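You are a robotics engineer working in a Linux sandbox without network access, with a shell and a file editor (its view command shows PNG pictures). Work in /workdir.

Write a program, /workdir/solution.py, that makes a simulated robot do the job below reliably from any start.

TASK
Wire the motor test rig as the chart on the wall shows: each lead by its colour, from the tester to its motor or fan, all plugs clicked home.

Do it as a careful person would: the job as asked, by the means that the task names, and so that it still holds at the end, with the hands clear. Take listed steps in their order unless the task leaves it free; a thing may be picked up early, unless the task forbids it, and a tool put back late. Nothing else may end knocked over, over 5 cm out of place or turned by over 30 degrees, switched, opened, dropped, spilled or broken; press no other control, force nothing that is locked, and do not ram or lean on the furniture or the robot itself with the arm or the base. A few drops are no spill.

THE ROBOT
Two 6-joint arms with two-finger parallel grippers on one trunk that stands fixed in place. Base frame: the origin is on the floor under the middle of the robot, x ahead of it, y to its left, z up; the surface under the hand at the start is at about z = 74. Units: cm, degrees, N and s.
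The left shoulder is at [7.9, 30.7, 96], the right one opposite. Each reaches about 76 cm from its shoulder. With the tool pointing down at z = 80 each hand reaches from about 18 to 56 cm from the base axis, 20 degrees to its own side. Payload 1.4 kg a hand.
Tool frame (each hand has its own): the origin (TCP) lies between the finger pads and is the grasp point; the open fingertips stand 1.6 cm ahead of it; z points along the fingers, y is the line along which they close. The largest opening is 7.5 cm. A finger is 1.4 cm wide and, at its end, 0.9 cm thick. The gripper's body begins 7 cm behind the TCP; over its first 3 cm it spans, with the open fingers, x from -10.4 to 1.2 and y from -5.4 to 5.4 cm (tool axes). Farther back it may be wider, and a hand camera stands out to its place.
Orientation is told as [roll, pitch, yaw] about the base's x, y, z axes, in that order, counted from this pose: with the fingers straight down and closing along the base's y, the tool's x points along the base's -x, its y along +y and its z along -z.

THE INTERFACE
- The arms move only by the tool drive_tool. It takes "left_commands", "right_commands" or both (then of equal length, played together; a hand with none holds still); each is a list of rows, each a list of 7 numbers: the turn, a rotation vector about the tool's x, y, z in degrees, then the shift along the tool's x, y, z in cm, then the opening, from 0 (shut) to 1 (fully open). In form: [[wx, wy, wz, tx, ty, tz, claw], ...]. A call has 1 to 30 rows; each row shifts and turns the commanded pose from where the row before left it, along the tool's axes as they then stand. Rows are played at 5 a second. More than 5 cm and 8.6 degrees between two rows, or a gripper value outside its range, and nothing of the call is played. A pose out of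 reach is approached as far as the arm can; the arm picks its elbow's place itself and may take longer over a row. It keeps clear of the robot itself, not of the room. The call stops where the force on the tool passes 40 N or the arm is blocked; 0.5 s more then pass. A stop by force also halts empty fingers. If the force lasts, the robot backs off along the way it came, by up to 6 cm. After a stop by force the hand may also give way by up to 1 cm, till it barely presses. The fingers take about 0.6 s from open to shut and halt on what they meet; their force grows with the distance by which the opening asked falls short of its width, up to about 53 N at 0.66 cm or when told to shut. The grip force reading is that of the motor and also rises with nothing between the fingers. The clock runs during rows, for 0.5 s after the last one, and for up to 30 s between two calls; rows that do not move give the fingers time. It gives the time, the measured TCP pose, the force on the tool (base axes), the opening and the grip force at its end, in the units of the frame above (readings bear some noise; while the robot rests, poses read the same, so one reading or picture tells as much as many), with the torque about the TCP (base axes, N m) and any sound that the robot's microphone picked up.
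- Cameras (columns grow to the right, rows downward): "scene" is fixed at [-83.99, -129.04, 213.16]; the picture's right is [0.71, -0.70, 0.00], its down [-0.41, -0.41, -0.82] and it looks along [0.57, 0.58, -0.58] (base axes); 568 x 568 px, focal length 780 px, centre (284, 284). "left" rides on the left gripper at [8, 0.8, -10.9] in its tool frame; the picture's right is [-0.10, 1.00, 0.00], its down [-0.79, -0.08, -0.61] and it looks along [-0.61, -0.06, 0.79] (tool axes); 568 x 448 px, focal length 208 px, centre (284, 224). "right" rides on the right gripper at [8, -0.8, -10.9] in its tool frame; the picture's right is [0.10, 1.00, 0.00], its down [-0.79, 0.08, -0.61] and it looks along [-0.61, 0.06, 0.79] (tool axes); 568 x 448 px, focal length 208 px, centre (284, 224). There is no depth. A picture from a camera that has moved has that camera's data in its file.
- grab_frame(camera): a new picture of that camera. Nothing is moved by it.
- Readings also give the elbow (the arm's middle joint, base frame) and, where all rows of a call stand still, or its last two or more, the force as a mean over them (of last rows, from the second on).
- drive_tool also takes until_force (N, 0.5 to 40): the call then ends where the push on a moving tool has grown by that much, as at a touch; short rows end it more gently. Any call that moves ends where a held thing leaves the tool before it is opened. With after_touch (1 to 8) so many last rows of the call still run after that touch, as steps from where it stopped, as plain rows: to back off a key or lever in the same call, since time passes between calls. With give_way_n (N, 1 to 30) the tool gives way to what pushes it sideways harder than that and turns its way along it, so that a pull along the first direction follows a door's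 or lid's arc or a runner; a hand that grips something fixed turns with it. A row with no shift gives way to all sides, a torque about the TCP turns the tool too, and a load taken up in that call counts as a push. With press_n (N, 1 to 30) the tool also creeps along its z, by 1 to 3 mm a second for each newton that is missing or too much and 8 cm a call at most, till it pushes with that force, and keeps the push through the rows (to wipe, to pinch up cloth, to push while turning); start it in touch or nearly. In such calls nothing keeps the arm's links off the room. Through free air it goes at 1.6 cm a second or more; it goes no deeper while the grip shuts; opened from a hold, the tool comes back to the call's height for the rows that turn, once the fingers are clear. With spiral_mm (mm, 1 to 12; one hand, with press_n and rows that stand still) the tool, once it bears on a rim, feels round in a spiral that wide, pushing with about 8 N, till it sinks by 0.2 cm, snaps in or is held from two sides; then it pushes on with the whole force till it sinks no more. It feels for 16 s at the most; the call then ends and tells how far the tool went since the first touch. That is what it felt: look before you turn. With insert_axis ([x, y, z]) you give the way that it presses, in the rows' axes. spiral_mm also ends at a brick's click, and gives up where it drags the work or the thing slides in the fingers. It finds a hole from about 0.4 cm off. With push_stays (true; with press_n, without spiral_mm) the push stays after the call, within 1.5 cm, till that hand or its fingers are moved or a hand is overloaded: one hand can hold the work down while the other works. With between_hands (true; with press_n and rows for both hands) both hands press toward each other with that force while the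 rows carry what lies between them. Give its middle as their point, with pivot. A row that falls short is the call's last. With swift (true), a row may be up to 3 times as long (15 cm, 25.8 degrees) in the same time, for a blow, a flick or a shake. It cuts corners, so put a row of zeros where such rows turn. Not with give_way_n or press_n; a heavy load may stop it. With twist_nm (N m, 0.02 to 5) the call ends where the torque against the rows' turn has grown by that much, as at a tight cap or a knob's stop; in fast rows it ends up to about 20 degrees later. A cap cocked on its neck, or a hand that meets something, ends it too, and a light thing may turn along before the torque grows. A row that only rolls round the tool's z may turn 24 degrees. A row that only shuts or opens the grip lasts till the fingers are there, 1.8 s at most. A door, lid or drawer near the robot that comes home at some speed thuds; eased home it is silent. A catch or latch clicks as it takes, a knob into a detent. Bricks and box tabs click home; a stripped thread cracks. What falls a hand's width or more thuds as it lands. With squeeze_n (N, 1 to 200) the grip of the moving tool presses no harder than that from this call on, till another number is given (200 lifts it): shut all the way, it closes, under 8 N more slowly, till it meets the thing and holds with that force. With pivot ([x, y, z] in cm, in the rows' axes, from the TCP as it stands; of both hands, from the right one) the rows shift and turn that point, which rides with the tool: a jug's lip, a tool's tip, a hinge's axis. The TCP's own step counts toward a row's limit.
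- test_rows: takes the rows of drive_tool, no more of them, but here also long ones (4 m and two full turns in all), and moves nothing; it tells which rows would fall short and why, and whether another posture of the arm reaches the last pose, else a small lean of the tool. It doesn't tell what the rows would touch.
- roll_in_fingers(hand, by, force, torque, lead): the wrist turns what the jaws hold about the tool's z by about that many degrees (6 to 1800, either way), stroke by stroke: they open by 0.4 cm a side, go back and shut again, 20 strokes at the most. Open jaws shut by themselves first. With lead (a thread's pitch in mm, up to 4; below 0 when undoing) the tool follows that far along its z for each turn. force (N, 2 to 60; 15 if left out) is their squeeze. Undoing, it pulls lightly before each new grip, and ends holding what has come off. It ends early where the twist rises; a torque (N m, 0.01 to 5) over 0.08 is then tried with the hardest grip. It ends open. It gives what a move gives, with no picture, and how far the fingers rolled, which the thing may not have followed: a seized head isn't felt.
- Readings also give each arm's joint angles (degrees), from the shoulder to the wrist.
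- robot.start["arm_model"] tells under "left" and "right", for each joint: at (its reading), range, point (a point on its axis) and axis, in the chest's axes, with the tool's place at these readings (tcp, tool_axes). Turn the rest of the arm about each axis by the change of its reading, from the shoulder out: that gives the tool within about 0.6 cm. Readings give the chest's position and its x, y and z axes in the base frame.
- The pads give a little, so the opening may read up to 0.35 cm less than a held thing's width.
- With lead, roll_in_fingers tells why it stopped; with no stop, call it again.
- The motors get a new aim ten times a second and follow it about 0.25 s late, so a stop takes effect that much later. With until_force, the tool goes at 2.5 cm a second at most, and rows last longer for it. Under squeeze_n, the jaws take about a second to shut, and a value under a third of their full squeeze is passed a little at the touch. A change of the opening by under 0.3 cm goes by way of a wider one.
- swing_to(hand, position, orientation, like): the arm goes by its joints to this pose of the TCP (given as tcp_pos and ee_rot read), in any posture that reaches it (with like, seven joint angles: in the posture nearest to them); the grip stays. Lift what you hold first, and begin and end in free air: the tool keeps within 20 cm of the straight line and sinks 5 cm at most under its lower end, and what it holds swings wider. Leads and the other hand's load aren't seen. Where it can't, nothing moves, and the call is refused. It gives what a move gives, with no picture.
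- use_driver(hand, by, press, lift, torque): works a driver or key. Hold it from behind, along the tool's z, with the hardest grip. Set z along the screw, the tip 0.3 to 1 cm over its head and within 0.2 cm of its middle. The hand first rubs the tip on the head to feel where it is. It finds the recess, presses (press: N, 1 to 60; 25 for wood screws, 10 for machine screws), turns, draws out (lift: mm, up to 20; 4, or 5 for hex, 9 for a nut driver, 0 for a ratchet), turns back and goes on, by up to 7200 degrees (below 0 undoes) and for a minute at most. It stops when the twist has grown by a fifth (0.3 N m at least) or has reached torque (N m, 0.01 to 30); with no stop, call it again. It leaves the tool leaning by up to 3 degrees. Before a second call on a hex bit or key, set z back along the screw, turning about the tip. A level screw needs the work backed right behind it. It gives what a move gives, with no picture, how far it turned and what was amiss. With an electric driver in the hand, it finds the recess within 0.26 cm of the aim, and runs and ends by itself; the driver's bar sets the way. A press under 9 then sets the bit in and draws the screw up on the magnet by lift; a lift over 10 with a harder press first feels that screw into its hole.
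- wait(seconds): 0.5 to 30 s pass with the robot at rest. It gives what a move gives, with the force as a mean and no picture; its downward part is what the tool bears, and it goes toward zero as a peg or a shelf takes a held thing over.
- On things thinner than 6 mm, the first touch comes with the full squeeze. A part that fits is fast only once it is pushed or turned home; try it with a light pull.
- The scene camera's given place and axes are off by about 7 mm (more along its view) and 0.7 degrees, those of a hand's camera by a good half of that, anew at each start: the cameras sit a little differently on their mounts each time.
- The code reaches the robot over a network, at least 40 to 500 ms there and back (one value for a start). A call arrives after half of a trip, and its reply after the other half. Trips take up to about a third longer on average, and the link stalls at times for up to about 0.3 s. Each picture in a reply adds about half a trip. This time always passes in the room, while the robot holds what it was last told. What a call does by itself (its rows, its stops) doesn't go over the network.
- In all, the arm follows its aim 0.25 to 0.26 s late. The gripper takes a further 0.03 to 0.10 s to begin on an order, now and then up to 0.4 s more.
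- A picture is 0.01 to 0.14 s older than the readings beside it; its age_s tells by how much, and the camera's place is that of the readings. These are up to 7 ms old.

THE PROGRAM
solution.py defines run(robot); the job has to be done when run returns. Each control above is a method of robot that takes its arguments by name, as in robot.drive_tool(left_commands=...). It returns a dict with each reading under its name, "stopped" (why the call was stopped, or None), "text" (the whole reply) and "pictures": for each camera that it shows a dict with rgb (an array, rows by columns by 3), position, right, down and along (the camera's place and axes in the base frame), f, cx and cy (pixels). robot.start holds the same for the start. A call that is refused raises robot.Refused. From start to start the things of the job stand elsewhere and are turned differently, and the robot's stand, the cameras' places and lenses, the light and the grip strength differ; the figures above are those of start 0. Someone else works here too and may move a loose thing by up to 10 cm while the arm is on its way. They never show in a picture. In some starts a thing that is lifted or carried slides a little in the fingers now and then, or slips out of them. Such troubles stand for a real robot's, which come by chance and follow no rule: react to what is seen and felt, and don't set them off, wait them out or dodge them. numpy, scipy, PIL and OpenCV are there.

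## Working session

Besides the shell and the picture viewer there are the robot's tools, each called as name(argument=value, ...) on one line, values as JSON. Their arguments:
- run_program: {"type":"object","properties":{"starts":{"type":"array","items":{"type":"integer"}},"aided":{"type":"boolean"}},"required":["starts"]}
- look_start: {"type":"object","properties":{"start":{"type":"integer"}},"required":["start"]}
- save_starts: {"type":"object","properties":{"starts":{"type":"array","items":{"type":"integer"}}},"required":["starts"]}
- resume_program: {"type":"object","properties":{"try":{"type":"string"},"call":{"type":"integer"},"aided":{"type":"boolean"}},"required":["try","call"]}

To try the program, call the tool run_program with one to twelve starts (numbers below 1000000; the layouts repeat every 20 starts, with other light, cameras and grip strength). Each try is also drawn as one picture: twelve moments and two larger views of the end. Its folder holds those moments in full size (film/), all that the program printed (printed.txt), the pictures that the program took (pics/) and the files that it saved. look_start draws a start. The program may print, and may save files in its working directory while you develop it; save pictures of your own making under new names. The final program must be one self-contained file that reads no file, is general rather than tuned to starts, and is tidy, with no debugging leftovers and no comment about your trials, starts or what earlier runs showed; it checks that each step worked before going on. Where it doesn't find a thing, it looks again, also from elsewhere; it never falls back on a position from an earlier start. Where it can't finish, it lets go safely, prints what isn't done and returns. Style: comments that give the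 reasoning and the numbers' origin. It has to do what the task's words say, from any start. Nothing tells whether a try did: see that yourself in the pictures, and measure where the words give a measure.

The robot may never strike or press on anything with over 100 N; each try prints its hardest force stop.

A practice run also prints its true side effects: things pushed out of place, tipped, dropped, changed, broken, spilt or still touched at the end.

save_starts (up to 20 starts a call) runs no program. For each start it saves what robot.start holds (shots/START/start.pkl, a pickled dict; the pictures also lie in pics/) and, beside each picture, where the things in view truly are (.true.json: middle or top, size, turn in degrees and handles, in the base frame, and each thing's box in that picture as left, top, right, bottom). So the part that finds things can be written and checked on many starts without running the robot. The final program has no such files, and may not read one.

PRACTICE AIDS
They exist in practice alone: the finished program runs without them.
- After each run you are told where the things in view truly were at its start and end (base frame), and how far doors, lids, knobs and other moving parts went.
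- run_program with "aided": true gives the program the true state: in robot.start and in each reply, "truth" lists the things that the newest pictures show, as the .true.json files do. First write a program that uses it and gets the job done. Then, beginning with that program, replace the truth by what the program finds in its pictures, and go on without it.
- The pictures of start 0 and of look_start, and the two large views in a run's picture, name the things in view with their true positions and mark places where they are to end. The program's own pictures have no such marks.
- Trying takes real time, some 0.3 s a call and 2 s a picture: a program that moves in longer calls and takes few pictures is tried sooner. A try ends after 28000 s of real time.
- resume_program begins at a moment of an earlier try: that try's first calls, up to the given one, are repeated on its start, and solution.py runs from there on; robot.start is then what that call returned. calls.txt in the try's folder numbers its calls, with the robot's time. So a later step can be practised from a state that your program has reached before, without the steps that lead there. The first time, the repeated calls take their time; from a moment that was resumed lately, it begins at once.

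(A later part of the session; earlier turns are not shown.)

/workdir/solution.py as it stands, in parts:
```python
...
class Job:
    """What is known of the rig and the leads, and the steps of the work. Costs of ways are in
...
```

```bash
cd /workdir && sed -n 270,605p src/c_job.py
```

```text
    def open_sockets(self, colour):
        return [socket for socket in self.sockets(colour) if socket not in self.filled]

    def other_end(self, plug):
        """Where the other end of this plug's lead is; the plug's own place if that isn't known."""
        ends = ([at_socket(socket, 0)[:3, 3] for socket in self.sockets(plug.colour) if socket in self.filled]
                + [other.place for other in self.loose[plug.colour] if other is not plug])
        return (ends or [plug.place])[0]

    # ---- moving about and looking

    def rise(self, arm):
        """Straight up, till the hand is over the rig and the leads."""
        if arm.tool[2, 3] < RIG_TOP:
            arm.go(self.off_frame(shifted(arm.tool, (-0.5, 0, RIG_TOP + 2 - arm.tool[2, 3]))))

    def use(self, arm):
        """Makes this the working arm; the other waits at its side. On its first use the camera's
        mount is measured, with the fingers before another background if need be."""
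        if arm is self.active:
            return
        other = self.arms[1 - arm.index]
        self.rise(other)
        other.station(PARKED)
        self.active = arm
        for place in ((32, 14, 96, 10), (30, 28, 92, 0), (34, 4, 90, 0)):
            if not arm.calibrated:
                arm.claw = 1.0
                arm.station(place)
                arm.calibrate()

    def begin(self):
        """Finds the rig and reads the chart."""
        # The labels only match from a guess that is right to a few cm and degrees, so several are tried.
        guesses = [(dx, 0, 0, yaw) for yaw in (0, -8, 8) for dx in (0, -4, 4)]
        found = False
        for arm, place in itertools.product(self.arms[::-1], FIRST_LOOKS):
            self.use(arm)
            arm.station(place)
            view = arm.look(starts=guesses[:1] if found else guesses)
            found |= view.located
            self.chart = (read_chart(view) if view.located else None) or {}
            if self.chart:
                return
        raise Setback("the chart couldn't be read" if found else "the rig wasn't found")

    def survey(self, colours, most):
        """Looks from up to `most` places, till all loose plugs of these leads are seen from near."""
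        expected = {colour: [plug.place for plug in self.loose[colour]] for colour in colours}
        lookouts, views = list(itertools.product(self.arms, LOOKOUTS)), []
        self.loose.update({colour: [] for colour in colours})

        def wanted(colour):  # from over 17 cm aside, a plug is too small to tell how it lies
            good = [plug for plug in self.loose[colour]
                    if plug.score > 0.2 and min(abs(view.eye[1] - plug.place[1]) for view in views) < 17]
            return len(good) < len(self.open_sockets(colour))

        def effort(lookout):  # best near where the wanted plugs were, and away from the views so far
            arm, place = lookout
            y = apply(inv(self.estimate.rig), (place[0], place[1] * arm.outward, 0))[1]
            off = [abs(y - last[1]) for colour in filter(wanted, colours)
                   for last in [plug.place for plug in self.loose[colour]] or expected[colour]]
            again = sum(max(0, 14 - abs(view.eye[1] - y)) for view in views)
            return 2.5 * LOOKOUTS.index(place) + np.mean(off or [0]) + again + 6 * (arm is not self.active)

        while len(views) < most and any(map(wanted, colours)):
            arm, place = min(lookouts, key=effort)
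            lookouts.remove((arm, place))
            self.use(arm)
            self.rise(arm)
            arm.claw = 1.0
            arm.station(place)
            views.append(arm.look(self.filled))
            for colour in filter(wanted, colours):
                # Two views place the same plug up to 2.5 cm apart; only one view can show two that touch.
                old, new = self.loose[colour], [plug for plug in self.find(views[-1], colour) if plug.score > 0.1]
                choices = (plugs[:len(self.open_sockets(colour))] for plugs in (distinct(old + new, 2.5), old, new))
                self.loose[colour] = max(choices, key=lambda plugs: sum(map(score, plugs)))
        self.bench = Bench(views, sum(self.loose.values(), []), self.bench)

    def find(self, view, colour, near=None):
        """The loose plugs of a lead in a view; one that is in its socket isn't taken for them."""
        seated = [at_socket(socket, -NOSE[0]) for socket in self.filled]
        return [plug for plug in find_plugs(view, colour, len(self.open_sockets(colour)), near)
                if not any(PLUG_ROOM.hides(apply(inv(T), [plug.place]), apply(inv(T), view.eye))[0] for T in seated)]

    # ---- choosing

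    def blocked(self, tool):
        """Whether the hand would touch the rig or the robot's own frame."""
        hand = apply(tool, HAND_POINTS)
        low = hand[hand[:, 2] + self.estimate.rig[2, 3] < ROBOT_TOP]
        return meets_rig(tool, self.filled) or (self.estimate.ahead(low) < ROBOT_FRONT).any()

    def off_frame(self, tool):
        """This pose, moved ahead so that the hand passes the robot's frame at any height, but not
        so far that a plug in it would touch the rig."""
        overlap = ROBOT_FRONT - self.estimate.ahead(apply(tool, HAND_POINTS)).min()
        return shifted(tool, (max(0, min(overlap, -5.5 - tool[0, 3])), 0, 0))

    def pluggable(self, plug):
        return lies_well(plug) and not self.blocked(Grasp.for_plugging(None, plug).tool(plug.T))

    @property
    def middle(self):
        """The y at which the robot's middle meets the row of loose plugs."""
        return apply(inv(self.estimate.rig), (self.estimate.x[0] - 8, 0, 0))[1]

    def plan(self):
        """The next lead and where it is to go, or None if there is nothing left to try."""
        leads, done, outlines = {}, [], {}
        for colour in COLOURS:
            plugs, lane = self.loose[colour], sorted(SOCKETS[socket][0] for socket in self.sockets(colour))
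            if not self.open_sockets(colour) or self.setbacks[colour] >= PATIENCE:
                done.append(lane)
                continue
            ys = [plug.place[1] for plug in plugs] or [T[1, 3] for T in self.bench.cable(colour)] or lane
            # A lead that is begun comes first, unless it has failed often.
            begun = len(self.open_sockets(colour)) == 1
            leads[colour] = Lead((min(ys), max(ys)), lane, begun,
                                 sum(map(lies_well, plugs)) < len(self.open_sockets(colour)),
                                 self.laid.count(colour), 0.6 * max(0, self.setbacks[colour] - 2) + 4 * (not begun))
            if plugs and not begun:
                outlines[colour] = outline(plugs)
        # Leads that cross from the outset may be woven; one that was laid anew lies on top.
        layer = Counter({colour: k + 1 for k, colour in enumerate(self.laid)})
        caught = {(a, b) for a, b in itertools.permutations(outlines, 2)
                  if layer[a] <= layer[b] and cv2.intersectConvexConvex(outlines[a], outlines[b])[0] > 1}
        stacked = self.bench.stacked()
        under = {(a, b) for a, b in caught if layer[a] < layer[b] or (b, a) in stacked}
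        return first_move(leads, done, caught, under, self.middle)

    def grasp_cost(self, grasp):
        """Grows with the arm's effort, with what is in the way, and with failures at that spot."""
        tool = grasp.tool(grasp.plug.T)
        if self.blocked(tool):
            return np.inf
        tried = sum(1.2 + 1.2 * (abs(old.lean - grasp.lean) < 5)
                    for old in self.failed if np.linalg.norm(old.tool(old.plug.T)[:3, 3] - tool[:3, 3]) < 2)
        raised = {self.chart[socket[1]] for socket in self.filled if abs(SOCKETS[socket][0] - tool[1, 3]) < 9}
        return (self.effort(grasp.arm, tool, shifted(tool, (0, 0, HOVER))) + grasp.hindrance(self.bench, raised)
                + tried + 0.2 * (grasp.arm is not self.active))

    def effort(self, arm, *tools):
        """The arm's strain, and more where it works across the robot's middle: stretched out, it is softer."""
        return arm.strain(*tools) + 0.7 * ramp(arm.outward * (self.middle - tools[0][1, 3]), ACROSS / 3, ACROSS)

    def ways_to_plug(self, colour):
        """(cost, grasp, action, goal) for each plug that one arm could take straight to a socket."""
        plugs, sockets = self.loose[colour], self.open_sockets(colour)
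        for arm, plug, socket in itertools.product(self.arms, filter(self.pluggable, plugs), sockets):
            grasp, goal = Grasp.for_plugging(arm, plug), at_socket(socket, -NOSE[0] - 1)
            cost = self.grasp_cost(grasp) + self.effort(arm, grasp.tool(goal))
            if len(plugs) == 2:
                # The other plug lies still unless it is dragged or this one passes over it, which
                # twists the lead. The loop lies flat if the left plug goes to the left socket.
                y, partner = plug.place[1], self.other_end(plug)
                its_goal = sum(SOCKETS[other][0] for other in sockets) - goal[1, 3]
                cost += (0.1 * max(0, np.linalg.norm(partner - goal[:3, 3]) - SLACK)
                         + 5 * passes(y, goal[1, 3], partner[1])
                         + 0.4 * ((partner[1] - y) * (its_goal - goal[1, 3]) < 0)
                         + 0.6 * changes_hands(partner[1], its_goal, self.middle))
            yield cost, grasp, self.plug_in, socket

    def ways_to_hoist(self, colour, aim):
        """The same for lifting a whole lead by one plug and laying it down round y = `aim`."""
        for arm, plug, lean in itertools.product(self.arms, self.loose[colour], LEANS):
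            grasp = Grasp.from_above(arm, plug, lean)
            cost = self.grasp_cost(grasp)
            if cost < np.inf and self.hoisting(grasp, aim):
                # The plug in the hand is laid more exactly, so it should be the one toward the lanes.
                yield (cost + (40 - lean) / 100 + 0.8 * plug.on_side + abs(heading(plug.T)) / 300
                       + 0.3 * (self.curl(plug) * aim < 0), grasp, self.hoist, aim)

    def curl(self, plug):
        """1 if the lead's U lies to this plug's left, -1 if to its right."""
        rest = ([other.place for other in self.loose[plug.colour] if other is not plug]
                or [T[:3, 3] for T in self.bench.cable(plug.colour)] or [plug.place])
        return 1 if apply(inv(level(plug.T)), np.mean(rest, 0))[1] > 0 else -1

    def hoisting(self, grasp, aim):
        """The tool's way for a hoist, or None: up over the lead, so that it is drawn out of
        any other like a thread; across; then down and away from the side that it curls to, so that
        the hanging plug is set on its nose and topples with its tail toward the robot."""
        arm, plug, side = grasp.arm, grasp.plug, self.curl(grasp.plug)
        x = plug.place[0] + max(-6, ROBOT_FRONT + 7.5 - self.estimate.ahead(plug.place))
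        y = plug.place[1] + 3 * side
        y = arm.outward * max(arm.outward * y, arm.outward * self.middle - ACROSS / 2)
        lands = aim + side * (APART / 2 + 1.5)  # toppling, the plug comes back by that much
        held = inv(hold(grasp.lean, grasp.back, HIGH))
        way = [arm.aloft(held, place) for place in ((x, y, HANG - 14), (x, y, HANG), (-13, lands, HANG),
                                                    (LANDS_X, lands, HANG), (LANDS_X - 9, lands - 8 * side, HANG - 15))]
        return None if any(T is None for T in way) else way

    def ways_to_shift(self, plug):
        """The same for laying one plug where it can be taken better, a little nearer its socket
        but not past the lead's other end."""
        y, partner = plug.place[1], self.other_end(plug)[1]
        lane = [SOCKETS[socket][0] for socket in self.open_sockets(plug.colour)]
        aim = y + np.clip(min(lane, key=lambda end: abs(end - y)) - y, -8, 8)
        if len(lane) == 2 and passes(y, aim + 5 * np.sign(aim - y), partner):
            aim = y
        again = sum(np.linalg.norm(place - plug.place) < 3 for place in self.shifted_from)
        for arm, turn, lean, ahead in itertools.product(self.arms, (0, 180), LEANS, (0, 0.6, -0.6)):
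            grasp = Grasp.from_above(arm, plug, lean, turn, ahead)
            cost = self.grasp_cost(grasp)
            if cost < np.inf:
                there = grasp._replace(turn=0).tool(pose((-10, aim, LYING_Z)))
                yield (2.5 + cost + again + min(arm.strain(there), 2.5) + 0.3 * abs(ahead) + abs(lean - 25) / 100
                       + turn / 180 + abs(wrap(heading(plug.T) + turn)) / 300 - 0.4 * (not self.pluggable(plug)),
                       grasp, self.shift, aim)

    def ways_to_tug(self, colour, plugs):
        """The same for drawing a plug out by its cable, best from 6 cm behind it."""
        others = [other for other in COLOURS if other != colour]
        anchors = [at_socket(socket, 0)[:3, 3] for socket in self.filled]
        for T in self.bench.cable(colour):
            place = T[:3, 3]
            # Within 7 cm of a socket a cable is in the air.
            if any(np.linalg.norm(place - anchor) < 7 for anchor in anchors):
                continue
            plug = min(plugs, key=lambda plug: np.linalg.norm(plug.place - place), default=None)
            away = T[:3, 0] * np.sign(T[:3, 0] @ (place - plug.place) if plug else -14 - place[0])
            cost = 5.5 + (abs(np.linalg.norm(plug.place - place) - 6) / 5 if plug else 1)
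            cost += 15 * self.bench.taken(grid(T, (-1, 2), (-1.6, 1.6), (0, 0)), others)
            for arm, lean in itertools.product(self.arms, (30, 10, -10)):
                grasp = Grasp.from_above(arm, Plug(colour, shifted(T, (0, 0, LYING_Z - place[2])), 0), lean)
                pull = next((pull * away for pull in (7, 5, 3)
                             if not self.blocked(shifted(grasp.tool(grasp.plug.T), pull * away))), None)
                if pull is not None:
                    yield cost + self.grasp_cost(grasp) + (7 - np.linalg.norm(pull)) / 5, grasp, self.tug, pull

    def landing(self, arm, aim):
        """Poses for the held plug over a clear spot near y = `aim`, the best first: facing the
        rig, where it can be taken for plugging."""
        (colour, held), anchor = self.held, self.anchor
        here = arm.tool @ held
        others = [other for other in COLOURS if other != colour]
        plugs = [plug.place for plugs in self.loose.values() for plug in plugs]
        # Turned the wrong way round, the cable keeps a kink. Of a lead with one end plugged in,
        # it has to bend toward the other socket; that decides for a plug that faces the robot.
        goals = [SOCKETS[socket][0] for socket in self.open_sockets(colour)]
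        bias = 45 * np.sign(goals[0] - anchor[1]) * (len(goals) == 1)
        yaws = [yaw for yaw in (0, 30, -30, 60, -60, 100, -100, 140, -140)
                if abs(wrap(heading(here) - bias) + bias - yaw) < 170]
        spots = []
        for x, y in itertools.product(np.arange(-4, -21, -1.6), np.arange(MAT_Y[0] - 2, MAT_Y[1] + 7, 1.3)):
            room = grid(pose((x, y, LYING_Z)), (-3, 1.6), (-2.4, 2.4), (0, 0))
            # Best is a spot that was seen to be free, 8 cm before the rig, apart from other plugs,
            # within the lead's span, on this side of its other end, and not under a plugged lead.
            cost = (abs(y - aim) / 4 + abs(x + 8) / 8 + 10 * self.bench.taken(room, others)
                    + 1.5 * (not self.bench.seen[self.bench.cells(room)].all())
                    + sum(4 * ramp(np.hypot((x - px) / 1.5, y - py), 4.5, 2.5) for px, py, _ in plugs)
                    + max(0, np.hypot(x - anchor[0], y - anchor[1]) - SPAN + 3) + 1.5 * passes(aim, y, anchor[1])
                    + sum(x > -11 and abs(y - SOCKETS[socket][0]) < 4 for socket in self.filled))
            # Pointing toward the lead's other end, the plug would twist the cable into a loop.
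            spots += [(cost + abs(yaw) / 60 * (1 + (yaw * (y - anchor[1]) < 0)), pose((x, y, LYING_Z), yaw=yaw))
                      for yaw in yaws if cost < 12]
        spots = sorted(spots, key=lambda spot: spot[0])[:400]
        # The cable may draw the plug back by a centimetre when it is let go.
        spots.sort(key=lambda spot: spot[0] + sum(not self.pluggable(Plug(colour, shifted(spot[1], (back, 0, 0)), 0))
                                                  for back in (0, 0, -1)))
        # A plug on its side tips over beyond 37 degrees. It is tried to both sides in turn, as the
        # cable's twist may work against one; it fits its socket either way up.
        on_side = Plug(colour, here, 0).on_side
        self.tipped[colour] += on_side
        roll = 60 * (-1) ** self.tipped[colour] * on_side
        for _, T in spots:
            T = T @ pose(roll=roll) @ inv(level(here)) @ here
            tool = T @ inv(held)
            lowest = min(apply(tool, HAND_POINTS)[:, 2].min(), apply(T, PLUG_CORNERS)[:, 2].min())
            if not self.blocked(tool) and arm.strain(tool) < 1:
                yield shifted(T, (0, 0, MAT_Z + 0.25 - lowest))

    # ---- handling

    def pick(self, grasp):
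        """Takes the plug, steering by the hand's camera, and lifts it clear."""
        arm, plug = grasp.arm, grasp.plug
        gap = HIGH if grasp.cable_beside(self.bench) or grasp.lean != PLUGGING_LEAN else LOW
        arm.claw = (READY + 0.6) / OPENING
        above = shifted(grasp.tool(plug.T), (0, 0, HOVER + 2))
        self.failed.append(grasp)
        if not arm.go(shifted(above, (0, 0, 1)), above):
            raise Setback("the hand didn't get over the plug")
        view = arm.look(self.filled)
        there = self.find(view, plug.colour, plug.place)
        seen = min(there, key=lambda other: np.linalg.norm(other.place - plug.place), default=None)
        guesses = [other for other in [seen, plug] if other and abs(wrap(heading(other.T) - heading(plug.T))) < 25]
        seen = max(filter(None, (follow_plug(view, guess, [0.4, 0.4, 0.4, 6, 6, 6]) for guess in guesses)),
                   key=score, default=None)
        # From so near, about half of a plug's edges show if it lies as thought.
        if not seen or seen.score < 0.42 or (seen.on_side and grasp.lean == PLUGGING_LEAN):
            raise Setback("the plug isn't as it was")
        sightings = [np.array([view.eye, seen.place])]
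        seen = triangulate(seen, sightings)
        for height in (1.8, 0, 0, 0):  # the fingertips just over the plug, then round it till they are there
            arm.claw = READY / OPENING
            # 22 N is well beyond the 15 N that the joints' friction may show.
            if not arm.nudge(shifted(grasp.tool(seen.T, gap), (0, 0, height)), until_force=22):
                raise Setback("the hand didn't get down to the plug")
            view = arm.look(self.filled)
            # Over so short a way the joints are more exact than the far labels: what was seen moves along.
            sightings = [apply(arm.correction, line) for line in sightings]
            seen = Plug(plug.colour, arm.correction @ seen.T, seen.score)
            # Down at the mat, a cable may hide the plug from the camera; the last sight then holds.
            again = follow_plug(view, seen, [0.3, 0.2, 0.2, 2, 1, 3])
            if again:
                sightings[2:] = [(view.eye, again.place)]
                seen = triangulate(again, sightings)
            # Ahead and in height the grasp may use up half of the finger's 0.4 cm; sideways the pads centre it.
            off = (arm.tool - grasp.tool(seen.T, gap))[:3, 3] @ level(seen.T)[:3, :3]
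            if not height and ((abs(off) < (0.17, 0.35, 0.17)).all() or arm.bearing > 10):
                break
        if off[2] > 0.4:
            raise Setback("the fingers rest on something")
        # The pads put the plug in their middle and square to them; it keeps its height and its dip,
        # which counts only beyond the few degrees that a picture can tell.
        held = inv(arm.tool) @ level(seen.T) @ pose(pitch=dip(seen.T) * (abs(dip(seen.T)) > CLEAR_DIP))
        held[1, 3] = 0
        square = inv(hold(grasp.lean, 0, 0)) @ pose(yaw=grasp.turn)
        held[:3, :3] = (square @ pose(pitch=dip(square.T @ held)))[:3, :3]
        arm.grip(0)
        across = [k for k in (1, 2) if closed_on(arm.width, BODY[k])]
        if not across:
            raise Setback("the fingers didn't close on the plug alone")
        self.held, self.anchor = (plug.colour, held @ pose(roll=90 * (across == [2]))), self.other_end(plug)
        self.loose[plug.colour].remove(plug)
        self.carry(arm, [shifted(arm.tool @ self.held[1], (0, 0, HOVER))])

    def carry(self, arm, way, step=2.5):
        """Moves the held plug through these poses. If it slips out, the fingers close further."""
        width = arm.width
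        through = arm.go(*(T @ inv(self.held[1]) for T in way), step=step)
        if arm.width < width - 0.3:
```

```bash
cd /workdir && cat src/b_arm.py && cat src/dev.py && cat mk.sh
```

```text
# --------------------------------------------------------------------------
# The arms
# --------------------------------------------------------------------------


class Chain:
    """An arm's six joints, from robot.start["arm_model"]."""

    def __init__(self, model, chest):
        self.used = [k for k, axis in enumerate(model["axis"]) if any(axis)]
        self.at, self.limits, axes, self.points = (np.array(model[key], float)[self.used]
                                                   for key in ("at", "range", "axis", "point"))
        self.axes = axes / np.linalg.norm(axes, axis=1, keepdims=True)
        self.chest = chest
        self.tool = pose(model["tcp"])
        self.tool[:3, :3] = Rotation.from_matrix(np.array(model["tool_axes"]).T).as_matrix()

    def forward(self, angles):
        """The tool's pose, and how it shifts and turns for a degree of each joint."""
        T, axes, points = self.chest, [], []
        for axis, point, turn in zip(self.axes, self.points, angles - self.at):
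            axes.append(T[:3, :3] @ axis)
            points.append(apply(T, point))
            step = from_step(np.r_[0, 0, 0, axis * turn])
            step[:3, 3] = point - step[:3, :3] @ point
            T = T @ step
        T = T @ self.tool
        return T, np.hstack([np.radians(np.cross(axes, T[:3, 3] - np.array(points))), axes]).T

    def inverse(self, T, angles=None):
        """The joint angles that come closest to T, and the miss that is left. The search starts
        at `angles`, or in the usual posture: turned toward T, elbow up, wrist straight."""
        if angles is None:
            dx, dy, _ = T[:3, 3] - apply(self.chest, self.points[0])
            toward = np.degrees(np.arctan2(dy, dx))
            angles = np.array([toward, 30, 110, 20, 90, wrap(toward - heading(T @ pose(yaw=90)) + 90)])
        for _ in range(30):
            now, J = self.forward(angles)
            miss = np.r_[T[:3, 3] - now[:3, 3], to_step(T @ inv(now))[3:]]
            if np.abs(miss).max() < 1e-5:
                break
            step = np.linalg.solve(J.T @ J + 1e-4 * np.eye(6), J.T @ miss)
            angles = angles + step * min(1, 15 / np.abs(step).max())
        return angles, np.linalg.norm(miss)


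class Estimate:
    """A Kalman filter for what stands between the readings and the rig: the rig's place
    (x, y, z, yaw in the base frame) and, for each arm, the six joints' zero errors and a
    remainder at the tool (sag, play) that holds only near where it was seen."""

    # Where the search for the rig begins: within reach ahead, the sockets 4 cm over the bench.
    RIG, RIG_SPREAD = (50.0, 0.0, 78.0, 0.0), (6.0, 6.0, 0.3, 8.0)
    JOINT_SPREAD = (1.0, 1.5, 1.5, 3.0, 2.0, 3.0)  # adds up to the "2 to 6 degrees" at the tool
    LOCAL_SPREAD = np.array([0.15] * 3 + [0.35] * 3)
    LOCAL_RANGE = 25.0  # cm (or twice as many degrees) of travel in which the remainder changes

    def __init__(self):
        self.x = np.r_[self.RIG, np.zeros(24)]
        self.P = np.diag(np.r_[self.RIG_SPREAD, np.tile(np.r_[self.JOINT_SPREAD, self.LOCAL_SPREAD], 2)] ** 2)
        # Normal equations for the base frame's x along the rig's front: its offset and slope.
        self.front = np.array([[1e-3, 0, 1e-3 * self.RIG[0]], [0, 400, 0]])

    @staticmethod
    def joints(arm):
        return slice(4 + 12 * arm.index, 10 + 12 * arm.index)

    @staticmethod
    def local(arm):
        return slice(10 + 12 * arm.index, 16 + 12 * arm.index)

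    @property
    def rig(self):
        return pose(self.x[:3], yaw=self.x[3])

    def tool(self, arm, angles, x=None):
        """The true tool pose in the rig frame when the joints read `angles`."""
        x = self.x if x is None else x
        return (inv(pose(x[:3], yaw=x[3])) @ arm.chain.forward(angles + x[self.joints(arm)])[0]
                @ from_step(x[self.local(arm)]))

    def angles(self, arm, tool):
        """The joint readings at which the tool truly has this pose, and the miss."""
        angles, miss = arm.chain.inverse(self.rig @ tool @ inv(from_step(self.x[self.local(arm)])))
        return angles - self.x[self.joints(arm)], miss

    def ahead(self, points):
        """The base frame's x of these points. The filter can trade the rig's place against the
        joints' errors by 2 cm; the TCP's reading is good to millimetres, so this goes by that."""
        offset, slope = np.linalg.solve(self.front[:, :2], self.front[:, 2])
        return points[..., 0] + offset + slope * points[..., 1]

    def forget(self, arm, travel):
        """Lets the remainder at the tool fade with the way that the arm has gone."""
        keep, part = np.exp(-travel / self.LOCAL_RANGE), self.local(arm)
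        self.x[part] *= keep
        self.P[part] *= keep
        self.P[:, part] *= keep
        self.P[part, part] += np.diag(self.LOCAL_SPREAD ** 2) * (1 - keep ** 2)

    def learn(self, arm, angles, view, filled, starts):
        """Locates the view, from each of the guesses `starts` for the rig's error, and takes the
        best in. The greater the doubt, the more marks have to agree. Tells whether it worked."""
        expected = view.cam
        _, J = jacobian(lambda x: to_step(inv(expected) @ self.tool(arm, angles, x) @ arm.mount), self.x)
        spread = J @ self.P @ J.T
        doubt = np.sqrt(np.trace(spread[:3, :3])) + 0.4 * np.sqrt(np.trace(spread[3:, 3:]))  # cm at the rig
        best = None
        for start in starts:
            view.cam = expected
            result = locate(view, spread, float(np.clip(2 * doubt, 1.0, 7.0)), filled, J[:, :4] @ start)
            if result and (best is None or result[2] > best[2]):
                best = result
                if best[2] >= 10:
                    break
        view.located = best is not None and best[2] >= (6 if doubt > 2 else 3)
        view.cam = expected
        if view.located:
            step, left, _ = best
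            view.cam = expected @ from_step(step)
            gain = self.P @ J.T @ np.linalg.inv(spread)
            change = gain @ step
            for _ in range(3):  # the first corrections are too large for one linear step
                change += gain @ (step - to_step(inv(expected) @ self.tool(arm, angles, self.x + change) @ arm.mount))
            self.x = self.x + change
            self.P = self.P - gain @ (spread - left) @ gain.T
            x, y, _ = self.tool(arm, angles)[:3, 3]
            self.front += np.outer((1, y), (1, y, arm.read[0, 3] - x))
        return view.located


class Setback(Exception):
    """A step didn't work; the job goes on from a new look."""


class Arm:
    """One arm with its camera. Poses are true poses in the rig frame unless named "read"."""

    # Degrees per N m by which the joints trail their command; the wrist's motors are much the softer.
    YIELD = np.array([0.72] * 3 + [5.7] * 3)

    def __init__(self, robot, side, estimate):
        self.robot, self.side, self.estimate = robot, side, estimate
        self.index, self.outward = (0, 1) if side == "left" else (1, -1)
        start = robot.start
        chest = pose(start["chest position"])
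        chest[:3, :3] = Rotation.from_matrix(np.array(start["chest axes"]).T).as_matrix()
        self.chain = Chain(start["arm_model"][side], chest)
        self.latched = 0  # latches heard to take during this arm's calls, less those heard to open
        self.take(start)
        self.command = self.seen_from = self.read
        self.claw = 1.0
        self.given_mount = self.mount = inv(self.read) @ self.camera_of(start["pictures"][side])
        self.calibrated = False
        self.adrift = False          # whether a stop has made the commanded pose uncertain
        self.correction = np.eye(4)  # by which the last look moved the tool's estimate

    @staticmethod
    def camera_of(picture):
        T = pose(picture["position"])
        T[:3, :3] = Rotation.from_matrix(np.array([picture[key] for key in ("right", "down", "along")]).T).as_matrix()
        return T

    def listen(self, reply):
        """A latch takes with a "snap" and is pulled open with a "pop"."""
        heard = str(reply.get("heard"))
        self.latched += heard.count("snap") - heard.count("pop")
        return reply

    def take(self, reply):
        """Notes a reply's readings."""
        self.listen(reply)
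        self.width = reply[self.side + "_width"]
        self.bearing = reply[self.side + "_wrist_force"][2]  # N upward; friction alone gives up to 5
        self.posture = reply[self.side + "_joint angles"]
        self.angles = np.array(self.posture, float)[self.chain.used]
        self.set_read(pose(reply[self.side + "_tcp_pos"], *reply[self.side + "_ee_rot"]) @ DOWN)

    def set_read(self, read):
        self.read = read
        self.angles, _ = self.chain.inverse(read, self.angles)  # finer than the joints' own readings

    @property
    def tool(self):
        return self.estimate.tool(self, self.angles)

    def read_for(self, tool):
        """What the arm reads when the tool truly has this pose."""
        angles, miss = self.estimate.angles(self, tool)
        return self.chain.forward(angles)[0] if miss < 0.01 else self.estimate.rig @ tool

    def strain(self, *tools):
        """0 for poses well within reach, up to 1 near a joint's limit or with the arm
        stretched (where the hand can't be steered finely), and infinite beyond."""
        worst = 0
        for tool in tools:
            angles, miss = self.estimate.angles(self, tool)
            room = np.minimum(angles - self.chain.limits[:, 0], self.chain.limits[:, 1] - angles)
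            room[2] = min(room[2], angles[2] - 35)  # under 35 degrees the elbow is nearly straight
            if miss > 0.01 or room.min() < 3:
                return np.inf
            worst = max(worst, ramp(room.min(), 18, 3))
        return worst

    def aloft(self, held, place):
        """The tool's pose that holds a plug as high as `place`, with its lead hanging over that place,
        or None. The higher and farther off, the more the hand has to lean and to point away from
        the shoulder. The cable leaves the plug backward and comes down some 5.5 cm behind it."""
        dx, dy, _ = place - apply(inv(self.estimate.rig) @ self.chain.chest, self.chain.points[0])
        for share, lean in ((0.3, 55), (0.6, 60), (1, 70)):
            T = pose(pitch=-lean, yaw=share * np.degrees(np.arctan2(dy, dx))) @ DOWN @ held
            T[:3, 3] = place + 5.5 * T[:3, 0] * (1, 1, 0)
            if self.strain(T @ inv(held)) < 0.8:
                return T @ inv(held)
        return None

    def rows(self, goals, step, turn):
        """Rows of at most `step` cm and `turn` degrees, from the commanded pose along straight
        lines through these read poses."""
        rows, start = [], self.command
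        for goal in goals:
            rotation, shift = to_step(inv(start) @ goal)[3:], goal[:3, 3] - start[:3, 3]
            count = int(max(1, np.ceil(np.linalg.norm(shift) / step), np.ceil(np.linalg.norm(rotation) / turn)))
            for _ in range(count):
                row = np.r_[shift / count @ start[:3, :3], rotation / count]
                rows.append([*row[3:].tolist(), *row[:3].tolist(), self.claw])
                start = start @ from_step(row)
        return rows

    def can_go(self, *goals):
        """Whether the arm gets through these poses without meeting the robot or a limit."""
        rows = self.rows([self.read_for(goal) for goal in goals], 30, 60)
        reply = self.listen(self.robot.test_rows(**{self.side + "_commands": rows}))
        return "fall short" not in reply["text"]

    def drive(self, rows, **options):
        """Plays rows and keeps track of the commanded pose. Tells whether all went through."""
        for first in range(0, len(rows), 30):  # the most that a call takes
            part = rows[first:first + 30]
            reply = self.robot.drive_tool(**{self.side + "_commands": part}, **options)
            self.take(reply)
            for row in part:
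                self.command = self.command @ from_step(row[3:6] + row[:3])
            if reply["stopped"] or "out of reach" in reply["text"] or "measured one" in reply["text"]:
                self.command, self.adrift = self.read, True
                return False
        return True

    def go_read(self, *goals, step=3.0, turn=6.0, **options):
        return self.drive(self.rows(goals, step, turn), **options)

    def go(self, *goals, **options):
        return self.go_read(*map(self.read_for, goals), **options)

    def station(self, place):
        """Goes to a place (x, y, z, lean) in free air, given in the base frame for the left arm;
        the right one mirrors it. After a stop the commanded pose is only roughly known, and a
        move by the joints sets it anew."""
        x, y, z, lean = place
        goal = pose((x, y * self.outward, z), pitch=-lean) @ DOWN
        if self.go_read(goal, step=4.0, turn=8.0) and self.adrift:
            try:
                self.take(self.robot.swing_to(hand=self.side, position=goal[:3, 3].tolist(), orientation=[0, -lean, 0],
                                              like=self.posture))
                self.adrift = False
            except self.robot.Refused:
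                pass

    def nudge(self, goal, **options):
        """Moves the command by what the tool is short of the goal, which makes up for friction."""
        return self.go_read(self.command @ inv(self.read) @ self.read_for(goal), step=1.0, **options)

    def rest(self, seconds):
        self.take(self.robot.wait(seconds=seconds))

    def grip(self, opening):
        self.claw = opening / OPENING
        self.drive([[0, 0, 0, 0, 0, 0, self.claw]])

    def braced(self, tool, point, force):
        """The read pose to ask for so that the tool stays at `tool` while it pushes toward the
        sockets with `force` at `point`: each joint is asked beyond by as much as it will yield."""
        angles, _ = self.estimate.angles(self, tool)
        _, J = self.chain.forward(angles)
        turn = self.estimate.rig[:3, :3]
        push, lever = turn[:, 0] * force, turn @ (point - tool[:3, 3])
        torques = (np.degrees(J[:3].T @ push) + J[3:].T @ np.cross(lever, push)) / 100  # N m
        return self.chain.forward(angles + self.YIELD * torques)[0]

    def press(self, way, home, point, forces=(3, 6, 10, 15)):
        """Slides through the poses `way`, then pushes toward `home` ever harder, till a latch is
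        heard or the hand tips, as it does on a flat face. Tells whether the latch holds.
        The last 15 N cover the latch and the joints' friction; more would only bend the wrist."""
        lag, before = self.command @ inv(self.read), self.latched
        going = self.go_read(*(lag @ self.read_for(T) for T in way), step=0.15)
        for force in forces:
            if going and self.latched <= before and np.linalg.norm(to_step(inv(home) @ self.tool)[3:]) < 3:
                going = self.go_read(lag @ self.braced(home, point, force), step=0.3, turn=1.0)
        self.go_read(lag @ self.read_for(home), step=0.6, turn=2.0)
        return self.latched > before

    def picture(self):
        return self.listen(self.robot.grab_frame(camera=self.side))["pictures"][self.side]

    def calibrate(self):
        """Finds the camera's true mount from the fully open fingers."""
        self.rest(0.5)
        picture = self.picture()
        self.given_mount = inv(self.read) @ self.camera_of(picture)
        mount = find_mount(View(picture, self.given_mount), -self.outward)
        self.calibrated = mount is not None
        self.mount = mount if self.calibrated else self.given_mount

    def look(self, filled=(), held=None, starts=((0, 0, 0, 0),)):
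        """A new view, located by the rig's labels where they show. `filled`: the sockets whose
        mouths plugs hide; `held`: the pose of a plug in the hand."""
        picture = self.picture()
        self.set_read(self.camera_of(picture) @ inv(self.given_mount))
        before, moved = self.tool, to_step(inv(self.seen_from) @ self.read)
        self.estimate.forget(self, 0.5 + np.linalg.norm(moved[:3]) + np.linalg.norm(moved[3:]) / 2)
        self.seen_from = self.read
        tool = self.tool
        view = View(picture, tool @ self.mount)
        for side in (1, -1):
            view.cover(apply(tool, (np.array(FINGER_HULL) + (0, self.width / 2, 0)) * (1, side, 1)))
        view.cover(apply(tool, PALM_HULL))
        if held is not None:
            view.cover(apply(tool @ held, PLUG_CORNERS))
        self.estimate.learn(self, self.angles, view, filled, starts)
        self.correction = self.tool @ inv(before)
        return view


# ---- development only ----
import pickle, time, traceback
np.set_printoptions(suppress=True, linewidth=200, precision=2, legacy='1.25')
LOG = []
import builtins
DEV = []
def print(*a, **k):
    line = ' '.join(map(str, a)); DEV.append(line)
    if not line.startswith((' ', '#')): builtins.print(line)
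class Spy:
    def __init__(s, robot): s.r = robot; s.start = robot.start; s.Refused = robot.Refused; s.n = 0; s.truth = robot.start.get('truth'); s.t=0; s.said=set()
    def __getattr__(s, name):
        f = getattr(s.r, name)
        def call(**kw):
            s.n += 1
            r = f(**kw)
            if r.get('truth') and name == 'grab_frame': s.truth = r['truth']
            s.t = r.get('t', s.t)
            extra = [l for l in r['text'].split('\n') if not l.startswith(('left_', 'right_', 'chest', 't:', 'taken', 'left joints allow', 'right joints allow', 'every row', ' stops so', 'stops so', 'force stops')) and 'stops so far' not in l[:30] and l not in s.said]; s.said |= {l for l in extra if 'hardest' in l}
            if extra: print('   #%d' % s.n, 'TEST' * (name == 'test_rows'), ' | '.join(extra)[:110 if name == 'test_rows' else 330])
            LOG.append(dict(n=s.n, name=name, kw=kw, r={k: v for k, v in r.items() if k != 'pictures'}))
            return r
        return call
def show(T): return '%s %s' % (T[:3, 3].round(2), Rotation.from_matrix(T[:3, :3]).as_euler('xyz', degrees=True).round(1))
JOB = [None]
def tp(colour, near):
    job = JOB[0]; robot = job.arms[0].robot
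    c = [(np.linalg.norm(apply(inv(job.estimate.rig), t['centre']) - near), t) for t in robot.truth or [] if t['name'] == colour + ' plug']
    if not c: return ''
    t = min(c, key=lambda a: a[0])[1]
    return 'TRUE %s yaw %.0f tilt %s' % (t['centre'], t['yaw'] + 90 - job.estimate.x[3], t.get('tilt'))
def fmt(a):
    if isinstance(a, Grasp): return '<%s %s lean %s back %.1f turn %s>' % (a.arm.side, fmt(a.plug), a.lean, a.back, a.turn)
    if isinstance(a, Plug): return '%s %s s%.2f' % (a.colour, show(a.T), a.score)
    if isinstance(a, Arm): return a.side
    if isinstance(a, View): return ''
    if isinstance(a, np.ndarray) and a.shape == (4, 4): return show(a)
    if isinstance(a, list): return '[%d]' % len(a) if a and isinstance(a[0], View) else '[' + ', '.join(map(fmt, a)) + ']'
    return str(a)
def trace(cls, name, before=False, after=None):
    f = getattr(cls, name)
    def g(self, *a, **k):
        robot = JOB[0].arms[0].robot
        if before: print('#%d t%.0f %s' % (robot.n, robot.t, name), *map(fmt, a))
        r = f(self, *a, **k)
        if after: print('  #%d %s ->' % (robot.n, name), after(self, r, *a))
        return r
    setattr(cls, name, g)
_look = Arm.look
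def look(self, *a, **k):
    before = self.tool
    v = _look(self, *a, **k)
    LOG[-1].update(side=self.side, cam=v.cam, tool=self.tool, mount=self.mount, width=self.width, x=self.estimate.x.copy(), located=v.located, filled=set(a[0]) if a else set(), held=a[1] if len(a) > 1 else None)
    d = to_step(inv(before) @ self.tool); R = before[:3, :3]
    if not v.located or np.abs(d[:3]).max() > .35: print('   #%d look %s %s tool' % (self.robot.n, self.side[0], 'ok' if v.located else 'NOT LOCATED'), show(self.tool @ DOWN), 'corr', R @ d[:3], (R @ d[3:]).round(1))
    return v
Arm.look = look
_follow = follow_plug
def follow_plug(view, plug, spread):
    r = _follow(view, plug, spread); a = JOB[0].active
    LOG[-1].update(prior=plug.T, colour=plug.colour, found=r and r.T)
    print('   #%d follow' % a.robot.n, fmt(r), r and 'share %.2f rel %s' % (colour_share(view, r.colour, r.T), apply(inv(level(r.T)), a.tool[:3, 3])), tp(plug.colour, plug.place))
    return r
GR = hold(PLUGGING_LEAN, PLUGGING_BACK, LOW)
trace(Job, 'begin', after=lambda s, r: (s.chart, s.estimate.x[:4]))
def short(p): return '%s(%.0f,%.0f,%.0f%s s%.1f)' % (p.colour[0], *p.place[:2], heading(p.T), ' SIDE' * bool(p.on_side), p.score)
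def surveyed(s, r, cs, most):
    b = s.bench; n = s.arms[0].robot.n
    if b.views:
        im = np.zeros(b.PLACES.shape[:2] + (3,), np.uint8); im[b.seen] = 50
        for c, col in zip(COLOURS, [(0, 0, 255), (0, 200, 0), (255, 60, 60), (0, 255, 255), (255, 255, 255)]):
            im[b.masks[c] > 0] = col
            for p in s.loose[c]: cv2.polylines(im, [np.array(b.cells(apply(p.T, [(-1.1, -.8, 0), (1.1, -.8, 0), (1.9, 0, 0), (1.1, .8, 0), (-1.1, .8, 0)]))[::-1], np.int32).T.copy()], True, col, 2)
        cv2.imwrite('map_%03d.png' % n, im[::-1, ::-1])
    return '%d views ' % len(b.views) + ' '.join(short(p) for c in cs for p in s.loose[c])
trace(Job, 'survey', after=surveyed)
_first = first_move
def first_move(leads, done, caught, under, middle):
    t = time.process_time(); r = _first(leads, done, caught, under, middle)
    print('  #%d plan ->' % JOB[0].arms[0].robot.n, r, 'caught', ' '.join(a[0] + b[0] + '_' * ((a, b) in under) for a, b in sorted(caught)), 'awkward', ''.join(c[0] for c in leads if leads[c].awkward), '%.0fs' % (time.process_time() - t))
    return r
def listed(name):
    f = getattr(Job, name)
    def g(self, *a):
        ways = sorted(f(self, *a), key=lambda w: w[0])
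        print('   ways', name[8:], ' | '.join('%.1f %s y%.0f l%s %s' % (c, g.arm.side[0], g.plug.place[1], g.lean, ''.join(map(str, goal))[:8] if name == 'ways_to_plug' else '') for c, g, _, goal in ways[:4] if c < 50))
        return ways
    setattr(Job, name, g)
listed('ways_to_plug'); listed('ways_to_hoist'); listed('ways_to_shift')
trace(Job, 'hoist', True); trace(Job, 'plug_in', True); trace(Job, 'shift', True); trace(Job, 'tug', True, lambda s, r, g, p: g.arm.width); trace(Job, 'inspect', True)
trace(Job, 'pick', after=lambda s, r, g: 'held %s width %s' % (show(hold(g.lean, g.back, LOW) @ s.held[1]), g.arm.width))
trace(Job, 'arc', after=lambda s, r, *a: r and 'top %.0f end %s' % (max(T[2, 3] for T in r), show(r[-1])))
trace(Job, 'check_hold', after=lambda s, r, a, h: 'held %s plug %s %s' % (show(GR @ s.held[1]), show(a.tool @ s.held[1]), tp(s.held[0], (a.tool @ s.held[1])[:3, 3])))
trace(Arm, 'press', after=lambda a, r, *_: '%s tip %s' % (r, JOB[0].held and apply(a.tool @ JOB[0].held[1], (TIP, 0, 0))))
trace(Job, 'offset', after=lambda s, r, view, socket: '%s %.2f %s' % (socket, r, view.located))
trace(Job, 'press_again', True)
_rear = rear_offset
def rear_offset(view, home):
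    r = _rear(view, home); a = JOB[0].active
    if view.eye[2] < 16: print('   #%d rear' % a.robot.n, r, 'tool', show(a.tool @ inv(hold(PLUGGING_LEAN, PLUGGING_BACK, LOW))), 'eye', view.eye)
    return r
trace(Arm, 'calibrate', after=lambda s, r: (s.calibrated, to_step(inv(s.given_mount) @ s.mount)))
_init = Job.__init__
def init(self, robot): JOB[0] = self; _init(self, robot)
Job.__init__ = init
_run = run
def run(robot):
    t = time.time()
    try: _run(Spy(robot))
    finally:
        pickle.dump(LOG, open('log.pkl', 'wb')); print('rig', JOB[0].estimate.x[:4], 'real %.0f cpu %.0f' % (time.time() - t, time.process_time())); open('dev.txt', 'w').write('\n'.join(DEV) + '\n')
#!/bin/bash
cd /workdir
if [ "$1" = final ]; then cat src/a_vision.py src/b_arm.py src/c_job.py > solution.py; else cat src/a_vision.py src/b_arm.py src/c_job.py src/dev.py $1 > solution.py; fi
python3 -m pyflakes solution.py 2>/dev/null; python3 -c "import solution"
```

```bash
cd /workdir && cat > force.py <<'EOF'
ASKEW = -1
_pa = Job.press_again
def _once(self, socket):
    try: _pa(self, socket)
    finally: self.pressed[socket] = 2
Job.press_again = _once
EOF
./mk.sh force.py && tail -8 solution.py
```

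```text
    finally:
        pickle.dump(LOG, open('log.pkl', 'wb')); print('rig', JOB[0].estimate.x[:4], 'real %.0f cpu %.0f' % (time.time() - t, time.process_time())); open('dev.txt', 'w').write('\n'.join(DEV) + '\n')
ASKEW = -1
_pa = Job.press_again
def _once(self, socket):
    try: _pa(self, socket)
    finally: self.pressed[socket] = 2
Job.press_again = _once
```

run_program(starts=[241,253,246])

```text
start 241: the program ran to its end; ended at 877 s after 623 calls; force stops 0; side effects: none; picture: runs/025_start241/film.png
truly, at the start (base frame, cm): red lead middle [28.4, -16.9, 74.3]; red plug middle [35.8, -8.8, 74.6], turned -57.0 degrees; red plug middle [38.7, -13.2, 74.6], turned -57.0 degrees; green lead middle [33.8, 22.2, 74.4]; green plug middle [42.7, 28.9, 74.6], turned -63.0 degrees; green plug middle [44.1, 24.6, 74.6], turned -66.0 degrees; blue lead middle [35.1, -15.3, 74.5]; blue plug middle [45.2, -11.8, 74.6], turned -84.0 degrees; blue plug middle [45.7, -16.9, 74.6], turned -84.0 degrees; yellow lead middle [34.4, 16.2, 74.4]; yellow plug middle [44.9, 19.4, 74.6], turned -84.0 degrees; yellow plug middle [45.3, 14.3, 74.6], turned -87.0 degrees; white lead middle [31.6, -5.4, 74.3]; white plug middle [38.6, 3.0, 74.6], turned -54.0 degrees; white plug middle [41.7, -1.2, 74.6], turned -54.0 degrees
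truly, at the end (base frame, cm): red lead middle [41.2, 16.0, 76.4]; red plug middle [49.8, 8.6, 78.1], turned -90.0 degrees; red plug middle [49.8, 23.5, 78.0], turned -89.0 degrees; green lead middle [39.6, 10.3, 76.2]; green plug middle [49.8, 16.0, 78.0], turned -90.0 degrees; green plug middle [49.8, 4.9, 78.1], turned -90.0 degrees; blue lead middle [41.6, -5.5, 76.5]; blue plug middle [49.7, -13.4, 78.2], turned -94.0 degrees; blue plug middle [49.8, 1.2, 78.1], turned -89.0 degrees; yellow lead middle [41.5, -11.2, 76.6]; yellow plug middle [49.9, -20.0, 78.0], turned -90.0 degrees; yellow plug middle [49.8, -2.5, 78.1], turned -89.0 degrees; white lead middle [41.8, -16.2, 76.9]; white plug middle [49.8, -26.4, 78.0], turned -91.0 degrees; white plug middle [49.8, -6.2, 78.1], turned -89.0 degrees; folded orange t-shirt middle [19.1, -56.6, 77.1], turned -89.0 degrees
All ten plugs are clicked home.
rig [52.21  0.37 78.   -0.79] real 1153 cpu 45

start 253: the program ran to its end; ended at 977 s after 696 calls; force stops 0; side effects: none; picture: runs/025_start253/film.png
truly, at the start (base frame, cm): red lead middle [24.0, -22.9, 74.3]; red plug middle [33.1, -16.8, 74.6], turned -70.0 degrees; red plug middle [34.9, -21.7, 74.6], turned -70.0 degrees; green lead middle [18.7, 17.8, 74.3]; green plug middle [29.5, 16.3, 74.6], turned -112.0 degrees; green plug middle [27.6, 11.5, 74.6], turned -112.0 degrees; blue lead middle [15.7, -25.4, 74.4]; blue plug middle [26.0, -29.0, 74.6], turned -123.0 degrees; blue plug middle [23.1, -33.4, 74.6], turned -123.0 degrees; yellow lead middle [25.9, 6.9, 74.3]; yellow plug middle [36.0, 11.8, 74.6], turned -86.0 degrees; yellow plug middle [36.4, 6.7, 74.6], turned -86.0 degrees; white lead middle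 [25.1, -6.8, 74.3]; white plug middle [35.1, -2.2, 74.6], turned -79.0 degrees; white plug middle [36.1, -7.3, 74.6], turned -79.0 degrees
truly, at the end (base frame, cm): red lead middle [29.9, 6.1, 76.0]; red plug middle [39.8, 13.5, 78.0], turned -89.0 degrees; red plug middle [39.8, -1.4, 78.0], turned -91.0 degrees; green lead middle [30.7, 0.3, 76.3]; green plug middle [39.8, -5.1, 78.0], turned -90.0 degrees; green plug middle [39.8, 6.0, 78.0], turned -88.0 degrees; blue lead middle [31.8, -16.1, 76.2]; blue plug middle [39.9, -23.5, 78.0], turned -90.0 degrees; blue plug middle [39.8, -8.9, 78.1], turned -87.0 degrees; yellow lead middle [31.6, -21.4, 76.6]; yellow plug middle [39.9, -30.0, 78.0], turned -90.0 degrees; yellow plug middle [39.8, -12.6, 78.0], turned -87.0 degrees; white lead middle [30.6, -26.2, 76.0]; white plug middle [39.9, -16.2, 78.0], turned -90.0 degrees; white plug middle [39.9, -36.5, 78.0], turned -90.0 degrees; folded orange t-shirt middle [9.1, -66.6, 77.1], turned -89.0 degrees
All ten plugs are clicked home.
rig [39.76 -8.59 78.33  0.23] real 1239 cpu 52

start 246: the program ran to its end; ended at 844 s after 655 calls; force stops 0; side effects: none; picture: runs/025_start246/film.png
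truly, at the start (base frame, cm): red lead middle [21.4, -7.9, 74.4]; red plug middle [31.7, -3.6, 74.6], turned -82.0 degrees; red plug middle [32.2, -9.7, 74.6], turned -85.0 degrees; green lead middle [28.2, 14.2, 74.4]; green plug middle [38.9, 17.2, 74.6], turned -86.0 degrees; green plug middle [38.6, 13.2, 74.6], turned -80.0 degrees; blue lead middle [26.0, -32.0, 74.3]; blue plug middle [35.8, -27.1, 74.6], turned -78.0 degrees; blue plug middle [36.9, -32.2, 74.6], turned -78.0 degrees; yellow lead middle [29.3, 9.1, 74.3]; yellow plug middle [40.1, 7.0, 74.6], turned -113.0 degrees; yellow plug middle [37.9, 2.5, 74.6], turned -113.0 degrees; white lead middle [28.8, -3.2, 74.3]; white plug middle [39.7, -3.9, 74.6], turned -107.0 degrees; white plug middle [38.2, -8.8, 74.6], turned -102.0 degrees
truly, at the end (base frame, cm): red lead middle [34.8, 11.1, 76.2]; red plug middle [44.8, 18.5, 78.0], turned -89.0 degrees; red plug middle [44.8, 3.6, 78.0], turned -90.0 degrees; green lead middle [34.7, 5.3, 75.9]; green plug middle [44.8, 11.0, 77.9], turned -90.0 degrees; green plug middle [44.8, -0.1, 78.1], turned -90.0 degrees; blue lead middle [36.3, -11.0, 76.2]; blue plug middle [44.8, -18.4, 78.0], turned -92.0 degrees; blue plug middle [44.9, -3.8, 78.0], turned -90.0 degrees; yellow lead middle [36.3, -16.1, 76.7]; yellow plug middle [44.9, -25.0, 78.0], turned -90.0 degrees; yellow plug middle [44.8, -7.5, 78.0], turned -90.0 degrees; white lead middle [35.6, -21.4, 76.0]; white plug middle [44.8, -11.2, 78.1], turned -89.0 degrees; folded orange t-shirt middle [14.1, -61.6, 77.1], turned -89.0 degrees; folded orange t-shirt middle [14.4, -61.2, 75.0], turned -91.0 degrees
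All ten plugs are clicked home.
rig [47.36 -2.19 77.92  2.25] real 1174 cpu 49
```

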